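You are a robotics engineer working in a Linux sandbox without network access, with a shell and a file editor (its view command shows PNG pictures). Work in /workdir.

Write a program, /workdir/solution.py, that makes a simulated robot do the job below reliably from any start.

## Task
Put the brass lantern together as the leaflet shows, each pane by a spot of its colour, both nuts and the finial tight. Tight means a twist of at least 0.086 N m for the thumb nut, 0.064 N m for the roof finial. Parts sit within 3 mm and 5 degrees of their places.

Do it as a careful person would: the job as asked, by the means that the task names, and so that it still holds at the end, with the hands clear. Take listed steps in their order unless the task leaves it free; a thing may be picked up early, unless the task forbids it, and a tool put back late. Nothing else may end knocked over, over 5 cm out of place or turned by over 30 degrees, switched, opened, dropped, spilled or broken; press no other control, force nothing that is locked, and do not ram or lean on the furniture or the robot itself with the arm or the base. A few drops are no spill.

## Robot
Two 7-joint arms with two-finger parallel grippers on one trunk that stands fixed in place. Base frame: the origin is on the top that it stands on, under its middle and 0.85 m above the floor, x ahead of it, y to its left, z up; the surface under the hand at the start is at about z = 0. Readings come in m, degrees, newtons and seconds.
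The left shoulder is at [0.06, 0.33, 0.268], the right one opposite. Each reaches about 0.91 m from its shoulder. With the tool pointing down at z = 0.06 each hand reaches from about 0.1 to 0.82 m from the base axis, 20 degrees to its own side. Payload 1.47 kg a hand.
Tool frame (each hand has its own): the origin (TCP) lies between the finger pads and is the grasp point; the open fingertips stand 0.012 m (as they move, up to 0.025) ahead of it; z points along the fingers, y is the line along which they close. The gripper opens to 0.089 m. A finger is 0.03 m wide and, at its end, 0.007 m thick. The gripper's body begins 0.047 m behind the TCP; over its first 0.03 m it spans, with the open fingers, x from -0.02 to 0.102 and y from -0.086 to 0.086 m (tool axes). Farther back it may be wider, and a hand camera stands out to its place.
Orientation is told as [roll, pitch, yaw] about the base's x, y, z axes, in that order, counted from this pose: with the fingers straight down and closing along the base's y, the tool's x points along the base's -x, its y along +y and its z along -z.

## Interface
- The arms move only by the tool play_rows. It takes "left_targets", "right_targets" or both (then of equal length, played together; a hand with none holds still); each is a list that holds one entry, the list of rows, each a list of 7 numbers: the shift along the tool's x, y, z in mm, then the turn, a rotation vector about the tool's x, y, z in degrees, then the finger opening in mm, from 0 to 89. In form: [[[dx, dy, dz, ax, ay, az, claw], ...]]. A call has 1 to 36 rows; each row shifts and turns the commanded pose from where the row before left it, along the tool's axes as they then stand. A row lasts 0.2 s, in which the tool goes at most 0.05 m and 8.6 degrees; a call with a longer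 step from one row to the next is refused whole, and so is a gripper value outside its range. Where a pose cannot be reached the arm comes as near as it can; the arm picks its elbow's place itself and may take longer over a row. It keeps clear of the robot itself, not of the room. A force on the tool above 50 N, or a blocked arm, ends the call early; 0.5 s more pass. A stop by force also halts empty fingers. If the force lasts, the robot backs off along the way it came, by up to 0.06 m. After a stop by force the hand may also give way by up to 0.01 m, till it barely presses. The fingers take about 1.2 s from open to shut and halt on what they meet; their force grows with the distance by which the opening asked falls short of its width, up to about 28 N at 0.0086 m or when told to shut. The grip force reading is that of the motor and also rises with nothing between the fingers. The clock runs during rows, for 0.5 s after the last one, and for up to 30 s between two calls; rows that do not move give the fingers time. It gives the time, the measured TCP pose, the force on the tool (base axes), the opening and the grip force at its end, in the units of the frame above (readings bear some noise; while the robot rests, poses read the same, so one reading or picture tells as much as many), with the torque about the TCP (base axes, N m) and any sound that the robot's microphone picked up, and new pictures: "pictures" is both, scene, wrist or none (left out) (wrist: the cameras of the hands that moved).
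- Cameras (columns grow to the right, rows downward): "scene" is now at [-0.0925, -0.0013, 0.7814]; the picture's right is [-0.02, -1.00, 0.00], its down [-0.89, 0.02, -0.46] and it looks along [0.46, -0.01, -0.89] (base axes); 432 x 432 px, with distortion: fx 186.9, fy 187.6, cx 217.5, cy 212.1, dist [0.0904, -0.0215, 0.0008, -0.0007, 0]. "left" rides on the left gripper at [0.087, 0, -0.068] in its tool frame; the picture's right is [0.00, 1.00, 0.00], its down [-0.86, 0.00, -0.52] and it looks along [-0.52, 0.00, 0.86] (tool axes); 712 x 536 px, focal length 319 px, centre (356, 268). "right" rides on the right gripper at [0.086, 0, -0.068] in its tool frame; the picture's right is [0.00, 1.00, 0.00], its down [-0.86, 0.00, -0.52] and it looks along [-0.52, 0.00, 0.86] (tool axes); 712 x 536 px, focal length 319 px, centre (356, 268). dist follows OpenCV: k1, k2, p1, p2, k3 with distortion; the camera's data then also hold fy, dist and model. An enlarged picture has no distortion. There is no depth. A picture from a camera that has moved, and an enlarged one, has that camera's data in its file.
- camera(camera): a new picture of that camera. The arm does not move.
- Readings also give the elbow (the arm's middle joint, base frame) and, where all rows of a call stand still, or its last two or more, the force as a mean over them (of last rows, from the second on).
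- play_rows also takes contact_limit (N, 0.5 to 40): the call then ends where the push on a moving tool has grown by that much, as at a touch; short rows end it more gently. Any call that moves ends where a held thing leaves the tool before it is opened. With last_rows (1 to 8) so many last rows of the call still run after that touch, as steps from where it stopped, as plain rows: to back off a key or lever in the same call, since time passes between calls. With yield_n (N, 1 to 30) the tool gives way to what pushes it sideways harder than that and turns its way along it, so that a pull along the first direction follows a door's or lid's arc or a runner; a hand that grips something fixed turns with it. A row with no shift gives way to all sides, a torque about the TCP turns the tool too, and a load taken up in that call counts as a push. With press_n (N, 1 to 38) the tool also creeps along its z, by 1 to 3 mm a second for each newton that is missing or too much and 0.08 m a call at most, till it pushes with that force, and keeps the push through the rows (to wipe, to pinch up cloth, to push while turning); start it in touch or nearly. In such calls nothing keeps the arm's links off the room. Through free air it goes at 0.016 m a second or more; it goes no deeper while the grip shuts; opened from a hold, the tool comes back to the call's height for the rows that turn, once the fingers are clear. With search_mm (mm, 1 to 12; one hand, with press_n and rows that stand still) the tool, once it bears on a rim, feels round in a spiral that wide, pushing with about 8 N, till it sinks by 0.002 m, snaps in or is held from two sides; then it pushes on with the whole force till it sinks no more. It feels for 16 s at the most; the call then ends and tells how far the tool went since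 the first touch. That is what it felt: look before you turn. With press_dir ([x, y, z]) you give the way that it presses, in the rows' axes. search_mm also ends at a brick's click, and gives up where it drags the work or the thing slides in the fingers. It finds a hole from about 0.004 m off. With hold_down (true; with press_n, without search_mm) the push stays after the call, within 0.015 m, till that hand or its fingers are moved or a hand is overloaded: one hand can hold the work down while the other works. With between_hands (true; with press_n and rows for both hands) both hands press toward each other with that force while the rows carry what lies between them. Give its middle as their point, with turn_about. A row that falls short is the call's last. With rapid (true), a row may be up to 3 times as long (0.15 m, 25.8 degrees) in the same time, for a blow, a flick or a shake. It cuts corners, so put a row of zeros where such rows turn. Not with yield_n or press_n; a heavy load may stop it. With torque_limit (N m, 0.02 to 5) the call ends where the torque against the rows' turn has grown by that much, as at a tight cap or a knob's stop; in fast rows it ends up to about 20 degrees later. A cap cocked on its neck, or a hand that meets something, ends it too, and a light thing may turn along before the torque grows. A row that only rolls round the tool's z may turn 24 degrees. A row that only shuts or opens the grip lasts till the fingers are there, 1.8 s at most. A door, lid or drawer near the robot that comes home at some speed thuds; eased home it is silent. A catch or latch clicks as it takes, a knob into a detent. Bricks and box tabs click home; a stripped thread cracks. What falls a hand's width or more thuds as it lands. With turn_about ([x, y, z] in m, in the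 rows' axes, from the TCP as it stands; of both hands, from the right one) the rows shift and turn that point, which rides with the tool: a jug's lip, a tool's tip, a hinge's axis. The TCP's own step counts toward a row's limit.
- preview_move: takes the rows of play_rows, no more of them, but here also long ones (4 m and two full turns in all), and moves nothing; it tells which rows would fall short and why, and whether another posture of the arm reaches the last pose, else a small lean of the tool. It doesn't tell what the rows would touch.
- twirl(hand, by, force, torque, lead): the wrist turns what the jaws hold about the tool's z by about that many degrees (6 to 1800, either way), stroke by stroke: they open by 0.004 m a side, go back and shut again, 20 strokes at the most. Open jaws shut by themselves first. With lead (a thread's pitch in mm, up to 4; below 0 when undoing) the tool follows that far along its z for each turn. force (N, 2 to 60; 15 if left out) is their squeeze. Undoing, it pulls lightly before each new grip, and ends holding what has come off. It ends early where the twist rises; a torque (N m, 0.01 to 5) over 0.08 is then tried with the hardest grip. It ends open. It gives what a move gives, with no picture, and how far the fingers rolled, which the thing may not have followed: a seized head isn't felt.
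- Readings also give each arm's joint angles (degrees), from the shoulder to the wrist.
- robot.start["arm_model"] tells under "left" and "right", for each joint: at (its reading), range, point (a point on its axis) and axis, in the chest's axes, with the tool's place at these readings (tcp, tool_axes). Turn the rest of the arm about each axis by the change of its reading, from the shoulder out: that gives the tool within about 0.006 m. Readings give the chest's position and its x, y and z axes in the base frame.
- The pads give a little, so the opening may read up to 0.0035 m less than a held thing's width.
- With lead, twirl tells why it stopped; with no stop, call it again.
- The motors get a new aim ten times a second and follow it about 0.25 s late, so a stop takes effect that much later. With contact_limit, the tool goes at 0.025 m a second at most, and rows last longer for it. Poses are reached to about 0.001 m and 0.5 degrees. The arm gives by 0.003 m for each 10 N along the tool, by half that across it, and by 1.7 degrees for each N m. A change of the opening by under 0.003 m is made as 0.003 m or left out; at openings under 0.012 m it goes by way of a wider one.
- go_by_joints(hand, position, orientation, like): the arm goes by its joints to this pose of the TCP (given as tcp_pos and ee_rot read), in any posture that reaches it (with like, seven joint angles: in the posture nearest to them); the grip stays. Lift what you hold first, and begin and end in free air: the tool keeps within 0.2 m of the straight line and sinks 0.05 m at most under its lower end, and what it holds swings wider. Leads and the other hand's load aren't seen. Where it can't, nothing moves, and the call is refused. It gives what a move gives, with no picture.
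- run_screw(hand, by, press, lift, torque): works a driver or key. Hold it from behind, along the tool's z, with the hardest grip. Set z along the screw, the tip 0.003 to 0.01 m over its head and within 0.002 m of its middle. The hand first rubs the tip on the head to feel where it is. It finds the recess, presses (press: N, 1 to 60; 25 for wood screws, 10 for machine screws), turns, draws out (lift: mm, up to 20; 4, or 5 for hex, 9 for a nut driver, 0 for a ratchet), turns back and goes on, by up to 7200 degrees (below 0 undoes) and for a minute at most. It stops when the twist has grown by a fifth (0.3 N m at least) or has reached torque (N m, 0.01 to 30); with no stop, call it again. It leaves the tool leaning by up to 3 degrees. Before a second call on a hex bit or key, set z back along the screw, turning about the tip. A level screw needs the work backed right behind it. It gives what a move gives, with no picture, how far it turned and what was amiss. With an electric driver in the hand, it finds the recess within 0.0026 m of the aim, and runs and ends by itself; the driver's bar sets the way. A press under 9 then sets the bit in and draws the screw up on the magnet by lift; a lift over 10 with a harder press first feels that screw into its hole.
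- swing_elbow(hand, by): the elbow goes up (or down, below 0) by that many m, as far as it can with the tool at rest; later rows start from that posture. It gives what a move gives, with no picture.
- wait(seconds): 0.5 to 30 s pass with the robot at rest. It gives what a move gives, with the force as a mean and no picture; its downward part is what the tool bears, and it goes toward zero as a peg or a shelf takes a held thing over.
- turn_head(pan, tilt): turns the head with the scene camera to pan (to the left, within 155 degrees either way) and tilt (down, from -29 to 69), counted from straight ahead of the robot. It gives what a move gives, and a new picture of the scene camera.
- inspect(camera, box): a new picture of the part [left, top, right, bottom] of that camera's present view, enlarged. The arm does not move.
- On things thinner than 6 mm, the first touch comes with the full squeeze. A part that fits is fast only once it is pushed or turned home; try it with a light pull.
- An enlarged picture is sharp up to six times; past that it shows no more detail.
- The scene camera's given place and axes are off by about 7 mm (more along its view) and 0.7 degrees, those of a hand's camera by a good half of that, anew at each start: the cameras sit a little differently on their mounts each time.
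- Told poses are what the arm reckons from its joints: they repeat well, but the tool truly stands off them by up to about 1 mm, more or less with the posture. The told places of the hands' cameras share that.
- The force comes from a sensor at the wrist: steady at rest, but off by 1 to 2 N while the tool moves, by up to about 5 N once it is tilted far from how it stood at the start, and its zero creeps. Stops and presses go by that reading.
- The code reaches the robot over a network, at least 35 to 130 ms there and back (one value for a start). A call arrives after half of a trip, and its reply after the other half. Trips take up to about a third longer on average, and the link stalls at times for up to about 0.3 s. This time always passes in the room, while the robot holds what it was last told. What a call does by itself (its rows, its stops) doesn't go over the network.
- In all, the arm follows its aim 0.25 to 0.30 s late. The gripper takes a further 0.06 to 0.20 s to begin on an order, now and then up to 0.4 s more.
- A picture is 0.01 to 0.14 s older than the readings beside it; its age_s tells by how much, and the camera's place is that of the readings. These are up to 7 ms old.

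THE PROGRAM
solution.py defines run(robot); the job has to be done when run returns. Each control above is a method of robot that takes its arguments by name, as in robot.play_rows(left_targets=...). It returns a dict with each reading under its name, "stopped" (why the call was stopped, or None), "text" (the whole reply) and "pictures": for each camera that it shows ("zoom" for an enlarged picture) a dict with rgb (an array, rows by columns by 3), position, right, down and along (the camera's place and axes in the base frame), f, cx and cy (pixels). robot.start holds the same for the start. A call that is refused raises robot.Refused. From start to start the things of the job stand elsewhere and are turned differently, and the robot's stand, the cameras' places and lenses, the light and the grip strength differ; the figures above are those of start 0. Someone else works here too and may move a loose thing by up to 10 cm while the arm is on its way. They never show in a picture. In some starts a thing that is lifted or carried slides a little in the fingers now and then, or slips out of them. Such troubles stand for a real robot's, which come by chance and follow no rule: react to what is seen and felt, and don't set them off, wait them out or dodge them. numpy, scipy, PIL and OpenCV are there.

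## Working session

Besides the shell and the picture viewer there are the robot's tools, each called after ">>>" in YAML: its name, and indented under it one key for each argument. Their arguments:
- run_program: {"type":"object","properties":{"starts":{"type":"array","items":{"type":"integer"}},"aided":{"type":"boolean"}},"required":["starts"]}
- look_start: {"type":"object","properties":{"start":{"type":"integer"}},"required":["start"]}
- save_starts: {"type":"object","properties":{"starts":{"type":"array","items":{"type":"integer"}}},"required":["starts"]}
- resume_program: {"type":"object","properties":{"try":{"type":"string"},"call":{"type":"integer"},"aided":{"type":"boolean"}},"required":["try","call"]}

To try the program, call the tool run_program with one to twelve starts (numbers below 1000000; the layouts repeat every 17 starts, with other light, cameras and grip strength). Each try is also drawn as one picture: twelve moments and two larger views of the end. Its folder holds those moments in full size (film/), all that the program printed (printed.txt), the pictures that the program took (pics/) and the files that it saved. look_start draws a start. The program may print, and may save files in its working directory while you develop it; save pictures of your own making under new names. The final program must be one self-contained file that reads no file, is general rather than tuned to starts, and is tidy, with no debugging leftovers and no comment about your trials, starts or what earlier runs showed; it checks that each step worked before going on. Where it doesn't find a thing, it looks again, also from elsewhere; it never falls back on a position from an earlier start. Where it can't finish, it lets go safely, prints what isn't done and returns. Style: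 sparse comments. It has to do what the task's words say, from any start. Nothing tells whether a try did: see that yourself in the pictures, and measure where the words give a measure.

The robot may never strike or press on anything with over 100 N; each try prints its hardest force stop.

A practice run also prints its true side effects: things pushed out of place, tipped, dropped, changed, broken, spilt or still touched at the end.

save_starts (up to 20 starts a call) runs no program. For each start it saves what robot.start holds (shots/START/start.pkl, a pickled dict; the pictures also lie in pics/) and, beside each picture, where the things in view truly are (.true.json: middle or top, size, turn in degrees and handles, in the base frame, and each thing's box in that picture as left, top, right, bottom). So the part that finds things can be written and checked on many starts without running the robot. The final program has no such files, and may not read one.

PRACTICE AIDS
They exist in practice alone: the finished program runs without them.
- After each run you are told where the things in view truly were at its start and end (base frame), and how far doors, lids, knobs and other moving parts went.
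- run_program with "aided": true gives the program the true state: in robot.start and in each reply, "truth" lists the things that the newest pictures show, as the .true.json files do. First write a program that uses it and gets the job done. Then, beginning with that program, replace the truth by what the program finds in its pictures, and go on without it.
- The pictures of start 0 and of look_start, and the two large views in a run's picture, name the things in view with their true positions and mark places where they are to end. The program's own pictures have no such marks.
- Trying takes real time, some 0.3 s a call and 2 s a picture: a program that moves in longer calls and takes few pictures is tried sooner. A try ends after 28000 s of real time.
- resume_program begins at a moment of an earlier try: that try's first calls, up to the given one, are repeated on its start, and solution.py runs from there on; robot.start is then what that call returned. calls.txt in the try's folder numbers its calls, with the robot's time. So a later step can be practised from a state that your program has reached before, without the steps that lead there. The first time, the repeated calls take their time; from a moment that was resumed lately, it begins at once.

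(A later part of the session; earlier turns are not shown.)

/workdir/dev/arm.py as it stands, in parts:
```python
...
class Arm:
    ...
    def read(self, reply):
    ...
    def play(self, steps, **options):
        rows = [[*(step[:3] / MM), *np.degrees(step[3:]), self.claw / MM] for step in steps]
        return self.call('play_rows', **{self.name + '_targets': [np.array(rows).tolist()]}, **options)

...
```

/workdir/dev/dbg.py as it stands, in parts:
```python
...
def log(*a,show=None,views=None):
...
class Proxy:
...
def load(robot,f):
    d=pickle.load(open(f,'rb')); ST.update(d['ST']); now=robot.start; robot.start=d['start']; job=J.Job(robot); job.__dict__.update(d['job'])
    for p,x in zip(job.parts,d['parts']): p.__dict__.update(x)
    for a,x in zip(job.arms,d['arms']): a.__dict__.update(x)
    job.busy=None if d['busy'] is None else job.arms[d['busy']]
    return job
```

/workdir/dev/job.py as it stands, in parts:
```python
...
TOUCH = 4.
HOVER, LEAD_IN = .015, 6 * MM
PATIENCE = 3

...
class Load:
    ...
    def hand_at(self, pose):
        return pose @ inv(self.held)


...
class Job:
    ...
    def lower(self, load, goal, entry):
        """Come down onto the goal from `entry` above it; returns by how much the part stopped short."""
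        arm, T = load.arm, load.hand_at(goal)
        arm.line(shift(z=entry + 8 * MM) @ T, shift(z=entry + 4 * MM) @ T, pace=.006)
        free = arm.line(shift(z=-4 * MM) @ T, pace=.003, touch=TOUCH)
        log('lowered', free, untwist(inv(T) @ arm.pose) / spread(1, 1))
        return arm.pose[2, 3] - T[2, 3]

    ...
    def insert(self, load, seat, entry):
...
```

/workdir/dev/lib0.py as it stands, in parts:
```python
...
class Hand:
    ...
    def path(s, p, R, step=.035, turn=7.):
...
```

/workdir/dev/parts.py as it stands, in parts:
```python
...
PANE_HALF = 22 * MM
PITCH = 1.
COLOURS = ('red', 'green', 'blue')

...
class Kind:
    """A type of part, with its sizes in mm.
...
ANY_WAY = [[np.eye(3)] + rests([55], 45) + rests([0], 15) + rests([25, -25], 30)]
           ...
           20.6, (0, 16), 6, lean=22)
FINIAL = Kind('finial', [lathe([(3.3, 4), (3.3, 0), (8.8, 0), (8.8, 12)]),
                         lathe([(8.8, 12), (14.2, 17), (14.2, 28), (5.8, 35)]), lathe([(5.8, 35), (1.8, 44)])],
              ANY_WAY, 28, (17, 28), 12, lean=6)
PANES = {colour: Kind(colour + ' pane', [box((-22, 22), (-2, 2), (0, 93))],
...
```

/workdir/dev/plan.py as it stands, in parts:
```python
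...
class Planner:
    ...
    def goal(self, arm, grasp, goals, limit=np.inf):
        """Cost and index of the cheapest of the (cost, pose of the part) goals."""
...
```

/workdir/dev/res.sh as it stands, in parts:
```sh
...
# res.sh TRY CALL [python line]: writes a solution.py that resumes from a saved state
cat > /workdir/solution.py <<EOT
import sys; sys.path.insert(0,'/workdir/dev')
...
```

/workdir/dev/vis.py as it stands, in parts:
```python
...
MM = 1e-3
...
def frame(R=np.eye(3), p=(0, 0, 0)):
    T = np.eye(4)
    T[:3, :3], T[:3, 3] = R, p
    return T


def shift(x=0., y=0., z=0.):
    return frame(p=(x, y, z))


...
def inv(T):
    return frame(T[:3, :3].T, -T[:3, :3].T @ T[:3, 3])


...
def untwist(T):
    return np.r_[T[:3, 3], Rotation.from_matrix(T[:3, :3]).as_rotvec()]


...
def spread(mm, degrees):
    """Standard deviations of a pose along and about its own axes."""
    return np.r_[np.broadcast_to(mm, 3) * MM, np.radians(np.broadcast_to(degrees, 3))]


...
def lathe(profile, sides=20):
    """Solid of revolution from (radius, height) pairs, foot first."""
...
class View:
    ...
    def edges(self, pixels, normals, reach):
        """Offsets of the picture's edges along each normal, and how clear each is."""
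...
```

```bash
cd /workdir/dev; sed -n 301,600p job.py
```

```text
        if load.part is self.base:
            load.arm.line(load.hand_at(goal), pace=.01)
        else:
            self.travel(load.arm, load.hand_at(goal), apply(load.held, load.part.kind.shape.points))

    def let_go(self, arm, width):
        self.load = None
        arm.fingers(width + RELEASE)
        arm.line(arm.aim @ shift(z=-STANDOFF), pace=.01)

    def lower(self, load, goal, entry):
        """Come down onto the goal from `entry` above it; returns by how much the part stopped short."""
        arm, T = load.arm, load.hand_at(goal)
        arm.line(shift(z=entry + 8 * MM) @ T, shift(z=entry + 4 * MM) @ T, pace=.006)
        free = arm.line(shift(z=-4 * MM) @ T, pace=.003, touch=TOUCH)
        log('lowered', free, untwist(inv(T) @ arm.pose) / spread(1, 1))
        return arm.pose[2, 3] - T[2, 3]

    def set_down(self, load, goal):
        part = load.part
        self.carry(load, shift(z=LIFT if part is self.base else .035) @ goal)
        self.sight_hold(load)
        if self.lower(load, goal, .016 if part.kind in PANES.values() else 4 * MM) > 5 * MM:
            raise Setback(f'there is no room for the {part.kind.name}')
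        if .8 < goal[2, 2] < .999 and part.kind.lean:
            goal = self.board.rest(part.kind, align(goal[:3, 2], UP) @ goal[:3, :3], goal[:2, 3])
        part.pose = canonical(part.kind, goal)
        self.let_go(load.arm, load.grasp.width)

    def aim(self, load, seat, entry):
        """Bring a part over its seat and measure both."""
        arm, kind = load.arm, load.part.kind
        above = shift(z=entry + HOVER) @ self.base.pose @ seat
        if kind is ROOF:
            aside = shift(*load.hand_at(above)[:3, 0] * -.1) @ above
            self.carry(load, shift(z=.1) @ aside)
            self.sight_lantern(arm, [(ROOF.shape, arm.pose @ load.held)])
            arm.line(load.hand_at(aside), load.hand_at(above), pace=.015)
            self.sight_hold(load)
        else:
            self.carry(load, shift(*(above - self.base.pose)[:2, 3] * .5 * (kind in PANES.values())) @ above)
            self.sight_hold(load)
            arm.line(load.hand_at(above), pace=.01)
            self.sight_lantern(arm, [(kind.shape, arm.pose @ load.held)] * (kind in TORQUES))

    def insert(self, load, seat, entry):
        arm, part = load.arm, load.part
        for x, y in ((0, 0), (0, 0), (1, 0), (-1, 0), (0, 1), (0, -1)):
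            self.aim(load, seat, entry)
            if self.lower(load, self.base.pose @ seat @ shift(x * MM, y * MM), entry) < 3 * MM:
                part.pose, part.seat = self.base.pose @ seat, seat
                return self.let_go(arm, load.grasp.width)
            arm.line(load.hand_at(shift(z=entry + HOVER) @ self.base.pose @ seat), pace=.008)
        raise Setback(f'the {part.kind.name} does not go in')

    def screw_on(self, load, seat, entry):
        """Feel a nut onto its rod, take it again squarely and tighten it."""
        arm, part = load.arm, load.part
        for _ in range(3):
            self.aim(load, seat, entry)
            top = self.sight_stud(load, self.base.pose @ seat @ shift(z=entry))
            goal = shift(z=-LEAD_IN) @ top
            if self.lower(load, goal, LEAD_IN) > LEAD_IN / 2:
                reply = arm.play([np.zeros(6)] * 5, press_n=6, search_mm=4)
                log('search', untwist(inv(load.hand_at(goal)) @ arm.pose) / spread(1, 1), reply['stopped'], reply.get(f'the {arm.name} tool went since the first touch'))
            if (arm.pose @ load.held)[2, 3] - goal[2, 3] < LEAD_IN / 2:
                part.pose, part.seat, self.load = frame(goal[:3, :3], (arm.pose @ load.held)[:3, 3]), seat, None
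                arm.fingers(load.grasp.opening)
                arm.line(part.pose @ load.grasp.pose, pace=.002)
                return self.tighten(arm, part)
            arm.line(load.hand_at(shift(z=HOVER) @ top), pace=.008)
        raise Setback(f'the {part.kind.name} does not go onto its thread')

    def tighten(self, arm, part):
        """Twirl the nut between the open fingers till it is tight, and see that it is down on its seat."""
        kind = part.kind
        for _ in range(4):
            reply = arm.call('twirl', hand=arm.name, by=900, force=15, torque=TORQUES[kind], lead=PITCH)
            log('twirl', arm.pose[:3, 3], arm.width, {k: v for k, v in reply.items() if not k.startswith(('left', 'right', 'chest', 'head', 'text', 'pict'))})
            if reply['stopped']:
                break
        part.pose = frame(part.pose[:3, :3], np.r_[arm.pose[:2, 3], (self.base.pose @ part.seat)[2, 3]])
        self.let_go(arm, kind.width + 4 * MM)
        view = arm.zoom(part.cloud)
        T, share = fit(kind.shape, part.pose, [view], spread((.7, .7, 4), .5), 5 * MM)
        log('tight', (T - part.pose)[:3, 3] / MM, share, show=(view, kind.shape, T))
        if 'torque asked' not in (reply['stopped'] or '') or share < .3 or T[2, 3] - part.pose[2, 3] > 3 * MM:
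            raise Setback(f'the {kind.name} is not tight')
        part.tight = True

    # ---- deciding

    def seats(self, kind):
        """The free seats for a kind in the base's frame, each with the height above it at which it is entered."""
        if kind is COLUMN:
            seats = [(corner(k) @ shift(z=FLOOR), (ROD_TOP if k % 3 == 0 else SHORT_ROD_TOP) - FLOOR) for k in range(6)]
        elif kind is NUT:
            seats = [(corner(k) @ shift(z=ROOF_SEAT + ROOF_PLATE), ROD_TOP - ROOF_SEAT - ROOF_PLATE) for k in (0, 3)]
        elif kind in PANES.values():
            seats = [(side(k) @ shift(PANE_CIRCLE, 0, FLOOR) @ spin(90), ROOF_SEAT - FLOOR)
                     for k in range(6) if self.colours[k] == kind.paint]
        else:
            z, top = {CUP: (FLOOR, FLOOR + 6 * MM), CANDLE: (FLOOR + 3.5 * MM, FLOOR + CUP.height),
                      CROWN: (CROWN_SEAT, ROD_TOP), ROOF: (ROOF_SEAT, ROD_TOP),
                      FINIAL: (ROOF_SEAT + NECK_TOP, ROOF_SEAT + STUD_TOP)}[kind]
            seats = [(shift(z=z), top - z)]
        return [(T, entry) for T, entry in seats if all(apart(T, p.seat)[0] > .01 for p in self.seated(kind))]

    def planner(self, *without):
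        return Planner(self.arms, self.board, self.obstacles(*without), self.shunned, without[0].kind.tip if without else 0)

    def examine(self, part):
        """Two close views from above of a part that does not stand upright."""
        if part.pose[2, 2] > .98:
            return []
        middle, planner = apply(part.pose, part.kind.middle), self.planner()
        screens = np.vstack([apply(T, shape.triangles) for shape, T in self.solids(part)
                             if shape is BASE.shape or near(T, part.pose, .2)])
        options = []
        for arm, yaw, (pitch, aside) in itertools.product(self.arms, range(0, 360, 30), ((0, 0), (0, .05), (-15, .02))):
            R = tool_axes(yaw, pitch)
            T = frame(R, np.r_[middle[:2], planner.height] + aside * unit(R[:, 0] * [1, 1, 0]))
            eye = (T @ arm.camera)[:3, 3]
            cost = planner.hand_cost(T, arm.width, arm.width) + planner.arm_cost(arm, T) + (arm is not self.busy)
            options.append((cost + 10 * (hidden(eye, part.cloud[::5], screens).mean() + aside), arm, T, eye - middle))
        views, rays = [], []
        for _ in range(2):
            _, arm, T, ray = min(options, key=lambda o: o[0] + sum(max(35 - angle(o[3], r), 0) / 5 for r in rays))
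            self.travel(arm, T)
            views.append(self.sight(arm, part, views))
            rays.append(ray)
        part.pose = canonical(part.kind, part.pose)
        return views

    def advance(self, part):
        """Bring a part to its seat, or else into a better position for that."""
        kind, views = part.kind, self.examine(part)
        if part.seat is None:
            seats = [(T @ spin(a), entry) for T, entry in self.seats(kind) for a in range(0, 360, kind.symmetry or 15)]
        else:
            seats = [(inv(self.base.pose) @ part.pose, 0)]
        goals = [(0, self.base.pose @ T) for T, _ in seats]
        choice = part.pose[2, 2] > .7 and self.planner(part).pick(part, top_grasps(kind), lambda _: goals, self.busy)
        if not choice:
            return self.reposition(part, views)
        arm, grasp, index = choice
        log('plan seat', kind.name, arm.name, heading(-(part.pose @ grasp.pose)[:3, 0]), heading(-(goals[index][1] @ grasp.pose)[:3, 0]), 'tilt', angle(grasp.pose[:3, 2], -UP))
        if part.seat is None:
            (self.screw_on if kind in TORQUES else self.insert)(self.pick(arm, part, grasp, views), *seats[index])
        else:
            self.reach(arm, part, grasp)
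            self.tighten(arm, part)

    def reposition(self, part, views, reserved=()):
        """Stand a part in a free place away from the reserved points, or else lay it where it can be stood up."""
        kind, planner = part.kind, self.planner(part)
        spots = [(cost + min(planner.access(frame(tool_axes(a), point + .03 * UP), kind.width) for a in range(0, 360, 90)),
                  point) for cost, point in planner.spots(part.pose[:3, 3], reserved)]

        def standing(grasp):
            R = np.eye(3) if grasp.slope is None else turn(grasp.pose[:3, 1], -lean_for(kind, grasp.slope))
            return [(cost, shift(*(point - [0, 0, (kind.shape.points @ R[2]).min()])) @ spin(a) @ frame(R))
                    for cost, point in spots for a in range(0, 360, 20)]

        @functools.cache
        def lying():
            hand = shift(.03, 0, kind.height) @ frame(turn([0, 1, 0], -125))
            return [(cost + planner.access(T @ hand, kind.width), T) for cost, point in spots for a in range(0, 360, 30)
                    for T in [self.board.rest(kind, turn(UP, a) @ turn([0, 1, 0], -90), point[:2])]]

        if kind.symmetry or part.seat is not None:
            ways = []
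        elif part.pose[2, 2] > .98:
            ways = [(top_grasps(kind), standing)]
        else:
            grasps = side_grasps(kind, part.pose, self.board)
            ways = [([g for g in grasps if g.slope is not None], standing),
                    (grasps + end_grasps(kind, part.pose, self.board), lambda _: lying())]
        for grasps, goals in ways:
            if choice := planner.pick(part, grasps, goals, self.busy):
                arm, grasp, index = choice
                log('plan move', kind.name, arm.name, grasp.slope, (part.pose @ grasp.pose)[:3, 2], goals(grasp)[index][1][:3, 3], goals(grasp)[index][1][:3, 2])
                part.rank -= .1
                return self.set_down(self.pick(arm, part, grasp, views), goals(grasp)[index][1])
        neighbours = [p for p in self.movable() if p.kind is not kind and near(p.pose, part.pose, .13)]
        if neighbours and not reserved:
            nearest = min(neighbours, key=lambda p: apart(p.pose, part.pose)[0])
            return self.reposition(nearest, self.examine(nearest), [circle(r, 0)[0] + part.pose[:3, 3] for r in (50, 100)])
        part.rank += 1
        raise Setback(f'there is no way to take the {kind.name}')

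    def settle_base(self):
        """Move the base, or a part in its way, so that it comes to stand flat in the middle of the board."""
        base, R = self.base, align(self.base.pose[:3, 2], UP) @ self.base.pose[:3, :3]
        fixed = self.obstacles(base, *self.movable())
        fixed, sites = cKDTree(fixed[fixed[:, 2] > BOARD_TOP + MM, :2]), []
        along = apply(inv(self.board.pose), base.pose[:3, 3])[1]
        for x, y in itertools.product((-.02, 0, .02), np.arange(-.15, .15, .005)):
            goal = frame(R, apply(self.board.pose, (x, along + y, BOARD_TOP)))
            swept = np.vstack([circle(r, 0, 36)[0] + point for r in (30, 60, 81)
                               for point in np.linspace(base.pose[:3, 3], goal[:3, 3], 8)[2:]])
            gap, tree = fixed.query(apply(goal, BASE.shape.cloud)[:, :2])[0].min(), cKDTree(swept[:, :2])
            blockers = [p for p in self.movable() if tree.query(p.cloud[:, :2])[0].min() < .012]
            cost = len(blockers) + 3 * max(1 - gap / .04, 0) + abs(y) / .1 + abs(x) / .04
            cost += 20 * (gap < .008) + 10 * (fixed.query(swept[:, :2])[0].min() < 2 * MM)
            sites.append((cost, goal, swept, blockers))
        _, goal, swept, blockers = min(sites, key=lambda site: site[0])
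        if blockers:
            return self.reposition(blockers[0], self.examine(blockers[0]), [swept])
        choice = self.planner(base).pick(base, top_grasps(BASE), lambda _: [(0, goal)], self.busy)
        if not choice:
            base.rank += 1
            raise Setback('there is no way to take the base')
        log('plan base', choice[0].name, goal[:3, 3])
        self.set_down(self.pick(choice[0], base, choice[1]), goal)
        self.sight_lantern(choice[0])

    def base_unsteady(self):
        pose = self.base.pose
        return len(self.seated()) == 1 and self.base.rank < 2 and (
            self.board.inside(pose[:3, 3]) < .075 or angle(pose[:3, 2], UP) > 2.5)

    def unfinished(self):
        """The parts still to be fitted, in the leaflet's order."""
        def rank(part):
            remote = min(np.linalg.norm((part.pose[:3, 3] - arm.shoulder)[:2]) for arm in self.arms) \
                if part.pose is not None else 0
            return part.seat is None, part.rank, -remote
        return [part for step in STEPS for part in sorted((p for p in self.parts if p.kind in step), key=rank)
                if part.seat is None or part.kind in TORQUES and not part.tight]

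    def put_back(self):
        load = self.load
        if load and load.arm.holding:
            self.set_down(load, load.origin)
        self.load = None

    def assemble(self):
        setbacks, shaken = 0, False
        while self.unfinished() and setbacks < PATIENCE:
            try:
                part = self.unfinished()[0]
                if self.colours is None:
                    self.get_ready()
                elif shaken:
                    self.put_back()
                    self.search(self.overview())
                elif self.base_unsteady():
                    self.settle_base()
                elif part.pose is None:
                    raise Setback(f'the {part.kind.name} is nowhere to be seen')
                else:
                    self.advance(part)
                shaken = False
                log('SAVE')
            except Setback as trouble:
                print(f'setback: {trouble}')
                setbacks, shaken = setbacks + 1, True

    def withdraw(self):
        """Put down what is still held and take the hands away."""
        for step in (self.put_back, *(functools.partial(self.rest, arm) for arm in self.arms if arm is self.busy)):
            try:
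                step()
            except Setback as trouble:
                print(f'setback: {trouble}')


def run(robot):
    job = Job(robot)
    job.assemble()
    job.withdraw()
    left = [part.kind.name for part in job.unfinished()]
    print('not done: ' + ', '.join(left) if left else 'the lantern is together')
```

```bash
cd /workdir; cat runs/026_start0/printed.txt | cut -c1-330; ls runs | tail -20
```

```text
457/840 plan seat nut right -30 -74.37 tilt 0.0001146 
463/859 sight nut [0.3540 -0.2730 0.0251] d [0.0025 0.0005 0.0001] tilt 0.07352 0.7101 0.9174 #73
466/864 grip nut 0.0207 [0.1 0.1 0.2 0.1 0.0 -0.2] 
472/873 hold nut [-0.5 -0.0 -0.1 -0.2 0.2 -0.0] 0.5789 0.0207 [0.2000 0.6000 0.0000] #74
474/874 lantern roof [0.2898 0.0139 0.1118] d [0.0 1.2 -0.4 -0.0 -0.1 -0.1] 0.6017 #75
475/874 stud [1.1 1.9 0.0] 0.5018 #76
477/877 lowered False [-0.6 0.0 -3.5 0.1 0.0 0.2] 
478/883   stop play_rows stopped in row 5 (right hand): it sank and bears again, or is held from two sides; the commanded pose is now the measured one 
478/883 search [-1.2 -0.2 1.8 -0.2 0.4 -0.5] stopped in row 5 (right hand): it sank and bears again, or is held from two sides; the commanded pose is now the measured one [0 -0.0005 -0.0003] 
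481/937 twirl [0.2917 -0.0510 0.1601] 0.0307 {'stopped': None, 't': 937.4, 'fingers rolled': 900.0, 'strokes': 6} 
482/998 twirl [0.2917 -0.0512 0.1571] 0.0307 {'stopped': None, 't': 997.8, 'fingers rolled': 900.0, 'strokes': 6} 
483/1034 twirl [0.2920 -0.0519 0.1564] 0.0307 {'stopped': 'the twist at the wrist rose to the torque asked for', 't': 1034.2, 'fingers rolled': 387.0, 'strokes': 4} 
486/1036 tight [-0.6 0.1 1.0] 0.4241 #77
S486 489/1040 sight nut [0.2607 -0.3054 0.0230] d [-0.0008 -0.0019 0.0010] tilt 86.75 0.7369 0.9627 #78
491/1046 sight nut [0.2610 -0.3055 0.0228] d [0.0003 -0.0000 -0.0002] tilt 87.23 0.7284 0.9105 #79
491/1046 plan move nut right 15 [-0.1113 0.1803 -0.9773] [0.3215 -0.2935 0.0155] [0.0594 -0.3368 0.9397] 
497/1064 sight nut [0.2609 -0.3055 0.0227] d [-0.0001 -0.0001 -0.0001] tilt 87.19 0.7062 0.7014 #80
500/1070 grip nut 0.0204 [-0.4 0.3 0.9 0.2 -0.2 -0.1] 
506/1084 hold nut [-0.2 0.7 -1.1 -0.1 0.2 -0.0] 0.5333 0.0204 [0.9 1.2 0.2] #81
508/1087 lowered False [-1.2 -0.3 -0.2 -0.0 0.0 0.1] 
S510 510/1090 plan seat nut right 55 105.5 tilt 0.0001146 
516/1102 sight nut [0.3228 -0.2930 0.0251] d [0.0013 0.0005 0.0001] tilt 0.2564 0.7059 0.9263 #82
519/1108 grip nut 0.0207 [0.2 0.2 0.7 0.2 -0.1 0.2] 
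525/1118 hold nut [-0.3 0.8 -0.8 -0.5 -0.0 -0.1] 0.507 0.0207 [0.6 1.1 -0.3] #83
527/1119 lantern roof [0.2904 0.0148 0.1114] d [0.9 -0.6 -0.4 -0.2 -0.0 0.1] 0.5897 #84
528/1119 stud [1.6 -1.0 0.0] 0.5856 #85
530/1122 lowered False [-1.1 -0.0 1.0 -0.2 0.1 -0.1] 
533/1185 twirl [0.2918 0.0808 0.1605] 0.0307 {'stopped': None, 't': 1184.7, 'fingers rolled': 900.0, 'strokes': 6} 
534/1244 twirl [0.2922 0.0808 0.1581] 0.0307 {'stopped': None, 't': 1244.3, 'fingers rolled': 900.0, 'strokes': 6} 
535/1288 twirl [0.2919 0.0812 0.1561] 0.0307 {'stopped': 'the twist at the wrist rose to the torque asked for', 't': 1287.9, 'fingers rolled': 373.0, 'strokes': 5} 
538/1290 tight [0.3590 0.0452 0.6911] 0.6404 #86
S538 541/1294 sight finial [0.1433 -0.2401 0.0144] d [0.0005 -0.0009 -0.0019] tilt 90.57 0.7377 0.9241 #87
543/1296 sight finial [0.1432 -0.2401 0.0147] d [-0.0001 0.0000 0.0003] tilt 90.09 0.7151 0.9018 #88
543/1296 plan move finial right 30 [-0.5168 0.1289 -0.8464] [0.3215 -0.2935 0.0128] [-0.0030 -0.0871 0.9962] 
550/1318 sight finial [0.1435 -0.2399 0.0150] d [0.0004 0.0002 0.0004] tilt 89.87 0.6986 0.7833 #89
553/1324 grip finial 0.0289 [-0.3 0.5 -2.9 -0.1 0.4 0.2] 
559/1339 hold finial [1.2 0.9 0.9 0.8 -0.6 0.2] 0.5323 0.0289 [1.1 1.0 0.3] #90
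561/1342 lowered False [1.2 0.2 -1.7 0.1 0.0 -0.4] 
S563 563/1344 plan seat finial right 58 -179.4 tilt 0.0001146 
569/1357 sight finial [0.3214 -0.2955 0.0345] d [-0.0001 -0.0020 0.0005] tilt 0.3592 0.5818 0.9664 #91
572/1362 grip finial 0.0289 [0.6 -0.2 0.9 -0.2 -0.0 -0.0] 
578/1369 hold finial [-0.6 0.5 -1.8 0.3 -0.1 0.0] 0.4074 0.0289 [0.8 1.1 0.2] #92
580/1370 lantern roof [0.2901 0.0142 0.1113] d [-0.6 0.4 -0.1 0.0 0.1 -0.1] 0.5207 #93
581/1370 stud [0.0360 0.0122 0.0094] 0.5265 #94
583/1373 lowered False [1.1 0.0 -3.2 -0.0 0.1 0.2] 
584/1379   stop play_rows stopped in row 5 (right hand): it sank and bears again, or is held from two sides; the commanded pose is now the measured one 
584/1379 search [1.2 0.0 -3.2 0.1 -0.2 -0.3] stopped in row 5 (right hand): it sank and bears again, or is held from two sides; the commanded pose is now the measured one [0.0001 0 0] 
590/1383 hold finial [-0.3 0.6 -2.2 0.5 0.3 0.0] 0.4017 0.0289 [0.9 1.0 0.0] #95
592/1384 lantern roof [0.2900 0.0138 0.1115] d [-0.4 0.0 0.2 0.1 0.0 -0.5] 0.5535 #96
593/1384 stud [0.1357 -0.0031 0.0070] 0.5637 #97
595/1387 lowered False [1.2 0.1 -3.4 0.2 0.3 -0.2] 
596/1393   stop play_rows stopped in row 5 (right hand): it sank and bears again, or is held from two sides; the commanded pose is now the measured one 
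596/1393 search [1.2 0.2 -3.4 0.5 0.0 -0.2] stopped in row 5 (right hand): it sank and bears again, or is held from two sides; the commanded pose is now the measured one [0 -0.0001 -0.0001] 
602/1398 hold finial [-0.4 0.5 -2.1 0.7 0.3 0.1] 0.4101 0.0289 [0.8000 0.8000 -0.1000] #98
604/1399 lantern roof [0.2901 0.0139 0.1115] d [0.2 -0.1 -0.0 -0.0 -0.0 0.1] 0.55 #99
605/1399 stud [0.1653 -0.0114 0.0055] 0.54 #100
607/1402 lowered False [0.9 0.4 -3.3 0.3 0.1 0.1] 
608/1408   stop play_rows stopped in row 5 (right hand): it sank and bears again, or is held from two sides; the commanded pose is now the measured one 
608/1408 search [0.7 0.5 -3.3 0.5 0.2 -0.6] stopped in row 5 (right hand): it sank and bears again, or is held from two sides; the commanded pose is now the measured one [-0.0001 -0.0001 0] 
setback: the finial does not go onto its thread
614/1420 hold finial [0.4 0.6 -1.4 0.5 0.2 0.1] 0.4536 0.0289 [0.7000 0.6000 0.0000] #101
616/1423 lowered False [-0.2 0.1 -0.6 0.1 -0.1 0.0] 
630/1453 search [] 
S630 630/1453 plan seat finial right 54.22 -179.8 tilt 0.0001146 
635/1465 sight finial [0.3218 -0.2942 0.0347] d [0.0004 0.0013 0.0002] tilt 0.5166 0.5731 0.9669 #102
638/1471 grip finial 0.0285 [-0.5 0.3 -0.5 -0.1 -0.2 -0.2] 
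644/1478 hold finial [0.3 0.2 -0.3 0.0 0.4 -0.1] 0.4184 0.0285 [0.8000 0.8000 0.2000] #103
646/1479 lantern roof [0.2900 0.0130 0.1115] d [-1.0 0.1 -0.0 0.0 0.0 -0.6] 0.5476 #104
647/1479 stud [0.1776 -0.1769 0.0071] 0.5747 #105
649/1482 lowered False [1.2 -0.6 -3.0 -0.1 0.1 0.1] 
652/1548 twirl [0.2906 0.0133 0.2182] 0.0425 {'stopped': None, 't': 1547.8, 'fingers rolled': 900.0, 'strokes': 7} 
653/1610 twirl [0.2907 0.0133 0.2158] 0.0425 {'stopped': None, 't': 1610.3, 'fingers rolled': 900.0, 'strokes': 7} 
654/1648 twirl [0.2906 0.0134 0.2138] 0.0437 {'stopped': 'the twist at the wrist rose to the torque asked for', 't': 1647.5, 'fingers rolled': 347.0, 'strokes': 5} 
657/1650 tight [0.3 0.5 1.7] 0.4598 #106
S657 
013_start1
013_start11
013_start13
013_start3
013_start6
013_start9
014_start0
015_start0
016_start0
017_start0
017_start6
018_start0
019_start0
020_start0
021_start0
022_start0
023_start0
024_start0
025_start0
026_start0
```

```bash
cd /workdir/dev; python - <<'E'
import re
s=open('parts.py').read()
s=s.replace("""FINIAL = Kind('finial', [lathe([(3.3, 4), (3.3, 0), (8.8, 0), (8.8, 12)]),
                         lathe([(8.8, 12), (14.2, 17), (14.2, 28), (5.8, 35)]), lathe([(5.8, 35), (1.8, 44)])],
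              ANY_WAY, 28, (17, 28), 12, lean=6)""","""FINIAL = Kind('finial', [lathe([(3.3, 4), (3.3, 0), (9, 0), (9, 12.25)], 24),
                         lathe([(9, 12.25), (14.45, 17.2), (14.45, 28.4), (5.65, 35.4)], 24),
                         lathe([(5.65, 35.4), (2, 44.7)], 24)], ANY_WAY, 28.9, (17, 28), 12, lean=6)""")
s=s.replace("PITCH = 1.\n","PITCH, THREAD = 1., 6 * MM\n")
open('parts.py','w').write(s)
s=open('job.py').read()
s=s.replace("HOVER, LEAD_IN = .015, 6 * MM\nPATIENCE = 3","HOVER = .015\nPATIENCE = 6")
old=s[s.index("            goal = shift(z=-LEAD_IN) @ top"):s.index("                part.pose, part.seat, self.load = frame(goal[:3, :3]")]
new="""            goal = shift(z=THREAD - entry) @ top
            self.lower(load, goal, entry - THREAD)
            reply = arm.play([np.zeros(6)] * 5, press_n=6, search_mm=4)
            log('feel', untwist(inv(load.hand_at(goal)) @ arm.pose) / spread(1, 1), reply.get(f'the {arm.name} tool went since the first touch'))
            if 'sank' in (reply['stopped'] or '') and abs((arm.pose @ load.held - goal)[2, 3]) < 4 * MM:
"""
s=s.replace(old,new)
open('job.py','w').write(s)
E
cat > build.py <<'E'
"""build.py: concatenates the modules into /workdir/solution.py without the dev logging"""
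import re,ast,sys
HEAD='''"""Assembles the brass lantern: base, cup, candle, columns, crown, panes, roof, thumb nuts and finial.

The hand cameras find each part by its colour and measure it by fitting its edges. Every part is measured again in the
hand and over its seat, and is lowered by touch. After a setback the whole board is looked over anew.
"""
'''
out=[]
for m in 'vis parts find arm plan job'.split():
    s=open('/workdir/dev/%s.py'%m).read()
    s=re.sub(r'^from (vis|parts|find|arm|plan) import \*\n','',s,flags=re.M)
    s=re.sub(r'^ *(log\(|find\.log).*\n','',s,flags=re.M)
    out.append(s.strip('\n'))
text=HEAD+'\n\n\n'.join(out)+'\n'
ast.parse(text)
open(sys.argv[1] if len(sys.argv)>1 else '/workdir/solution.py','w').write(text)
print(len(text.splitlines()),'lines; longest',max(map(len,text.splitlines())))
E
cat > full.sh <<'E'
#!/bin/bash
cat > /workdir/solution.py <<EOT
import sys; sys.path.insert(0,'/workdir/dev')
from dbg import *
def run(robot):
    try: J.run(Proxy(robot))
    except Exception: print(traceback.format_exc()[-700:])
EOT
E
python build.py /tmp/sol.py; bash full.sh; df -h /workdir | tail -1; du -sh /workdir/runs
```

```text
1560 lines; longest 148
/dev/vda        252G  2.8G   79G   4% /
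1.1G	/workdir/runs
```

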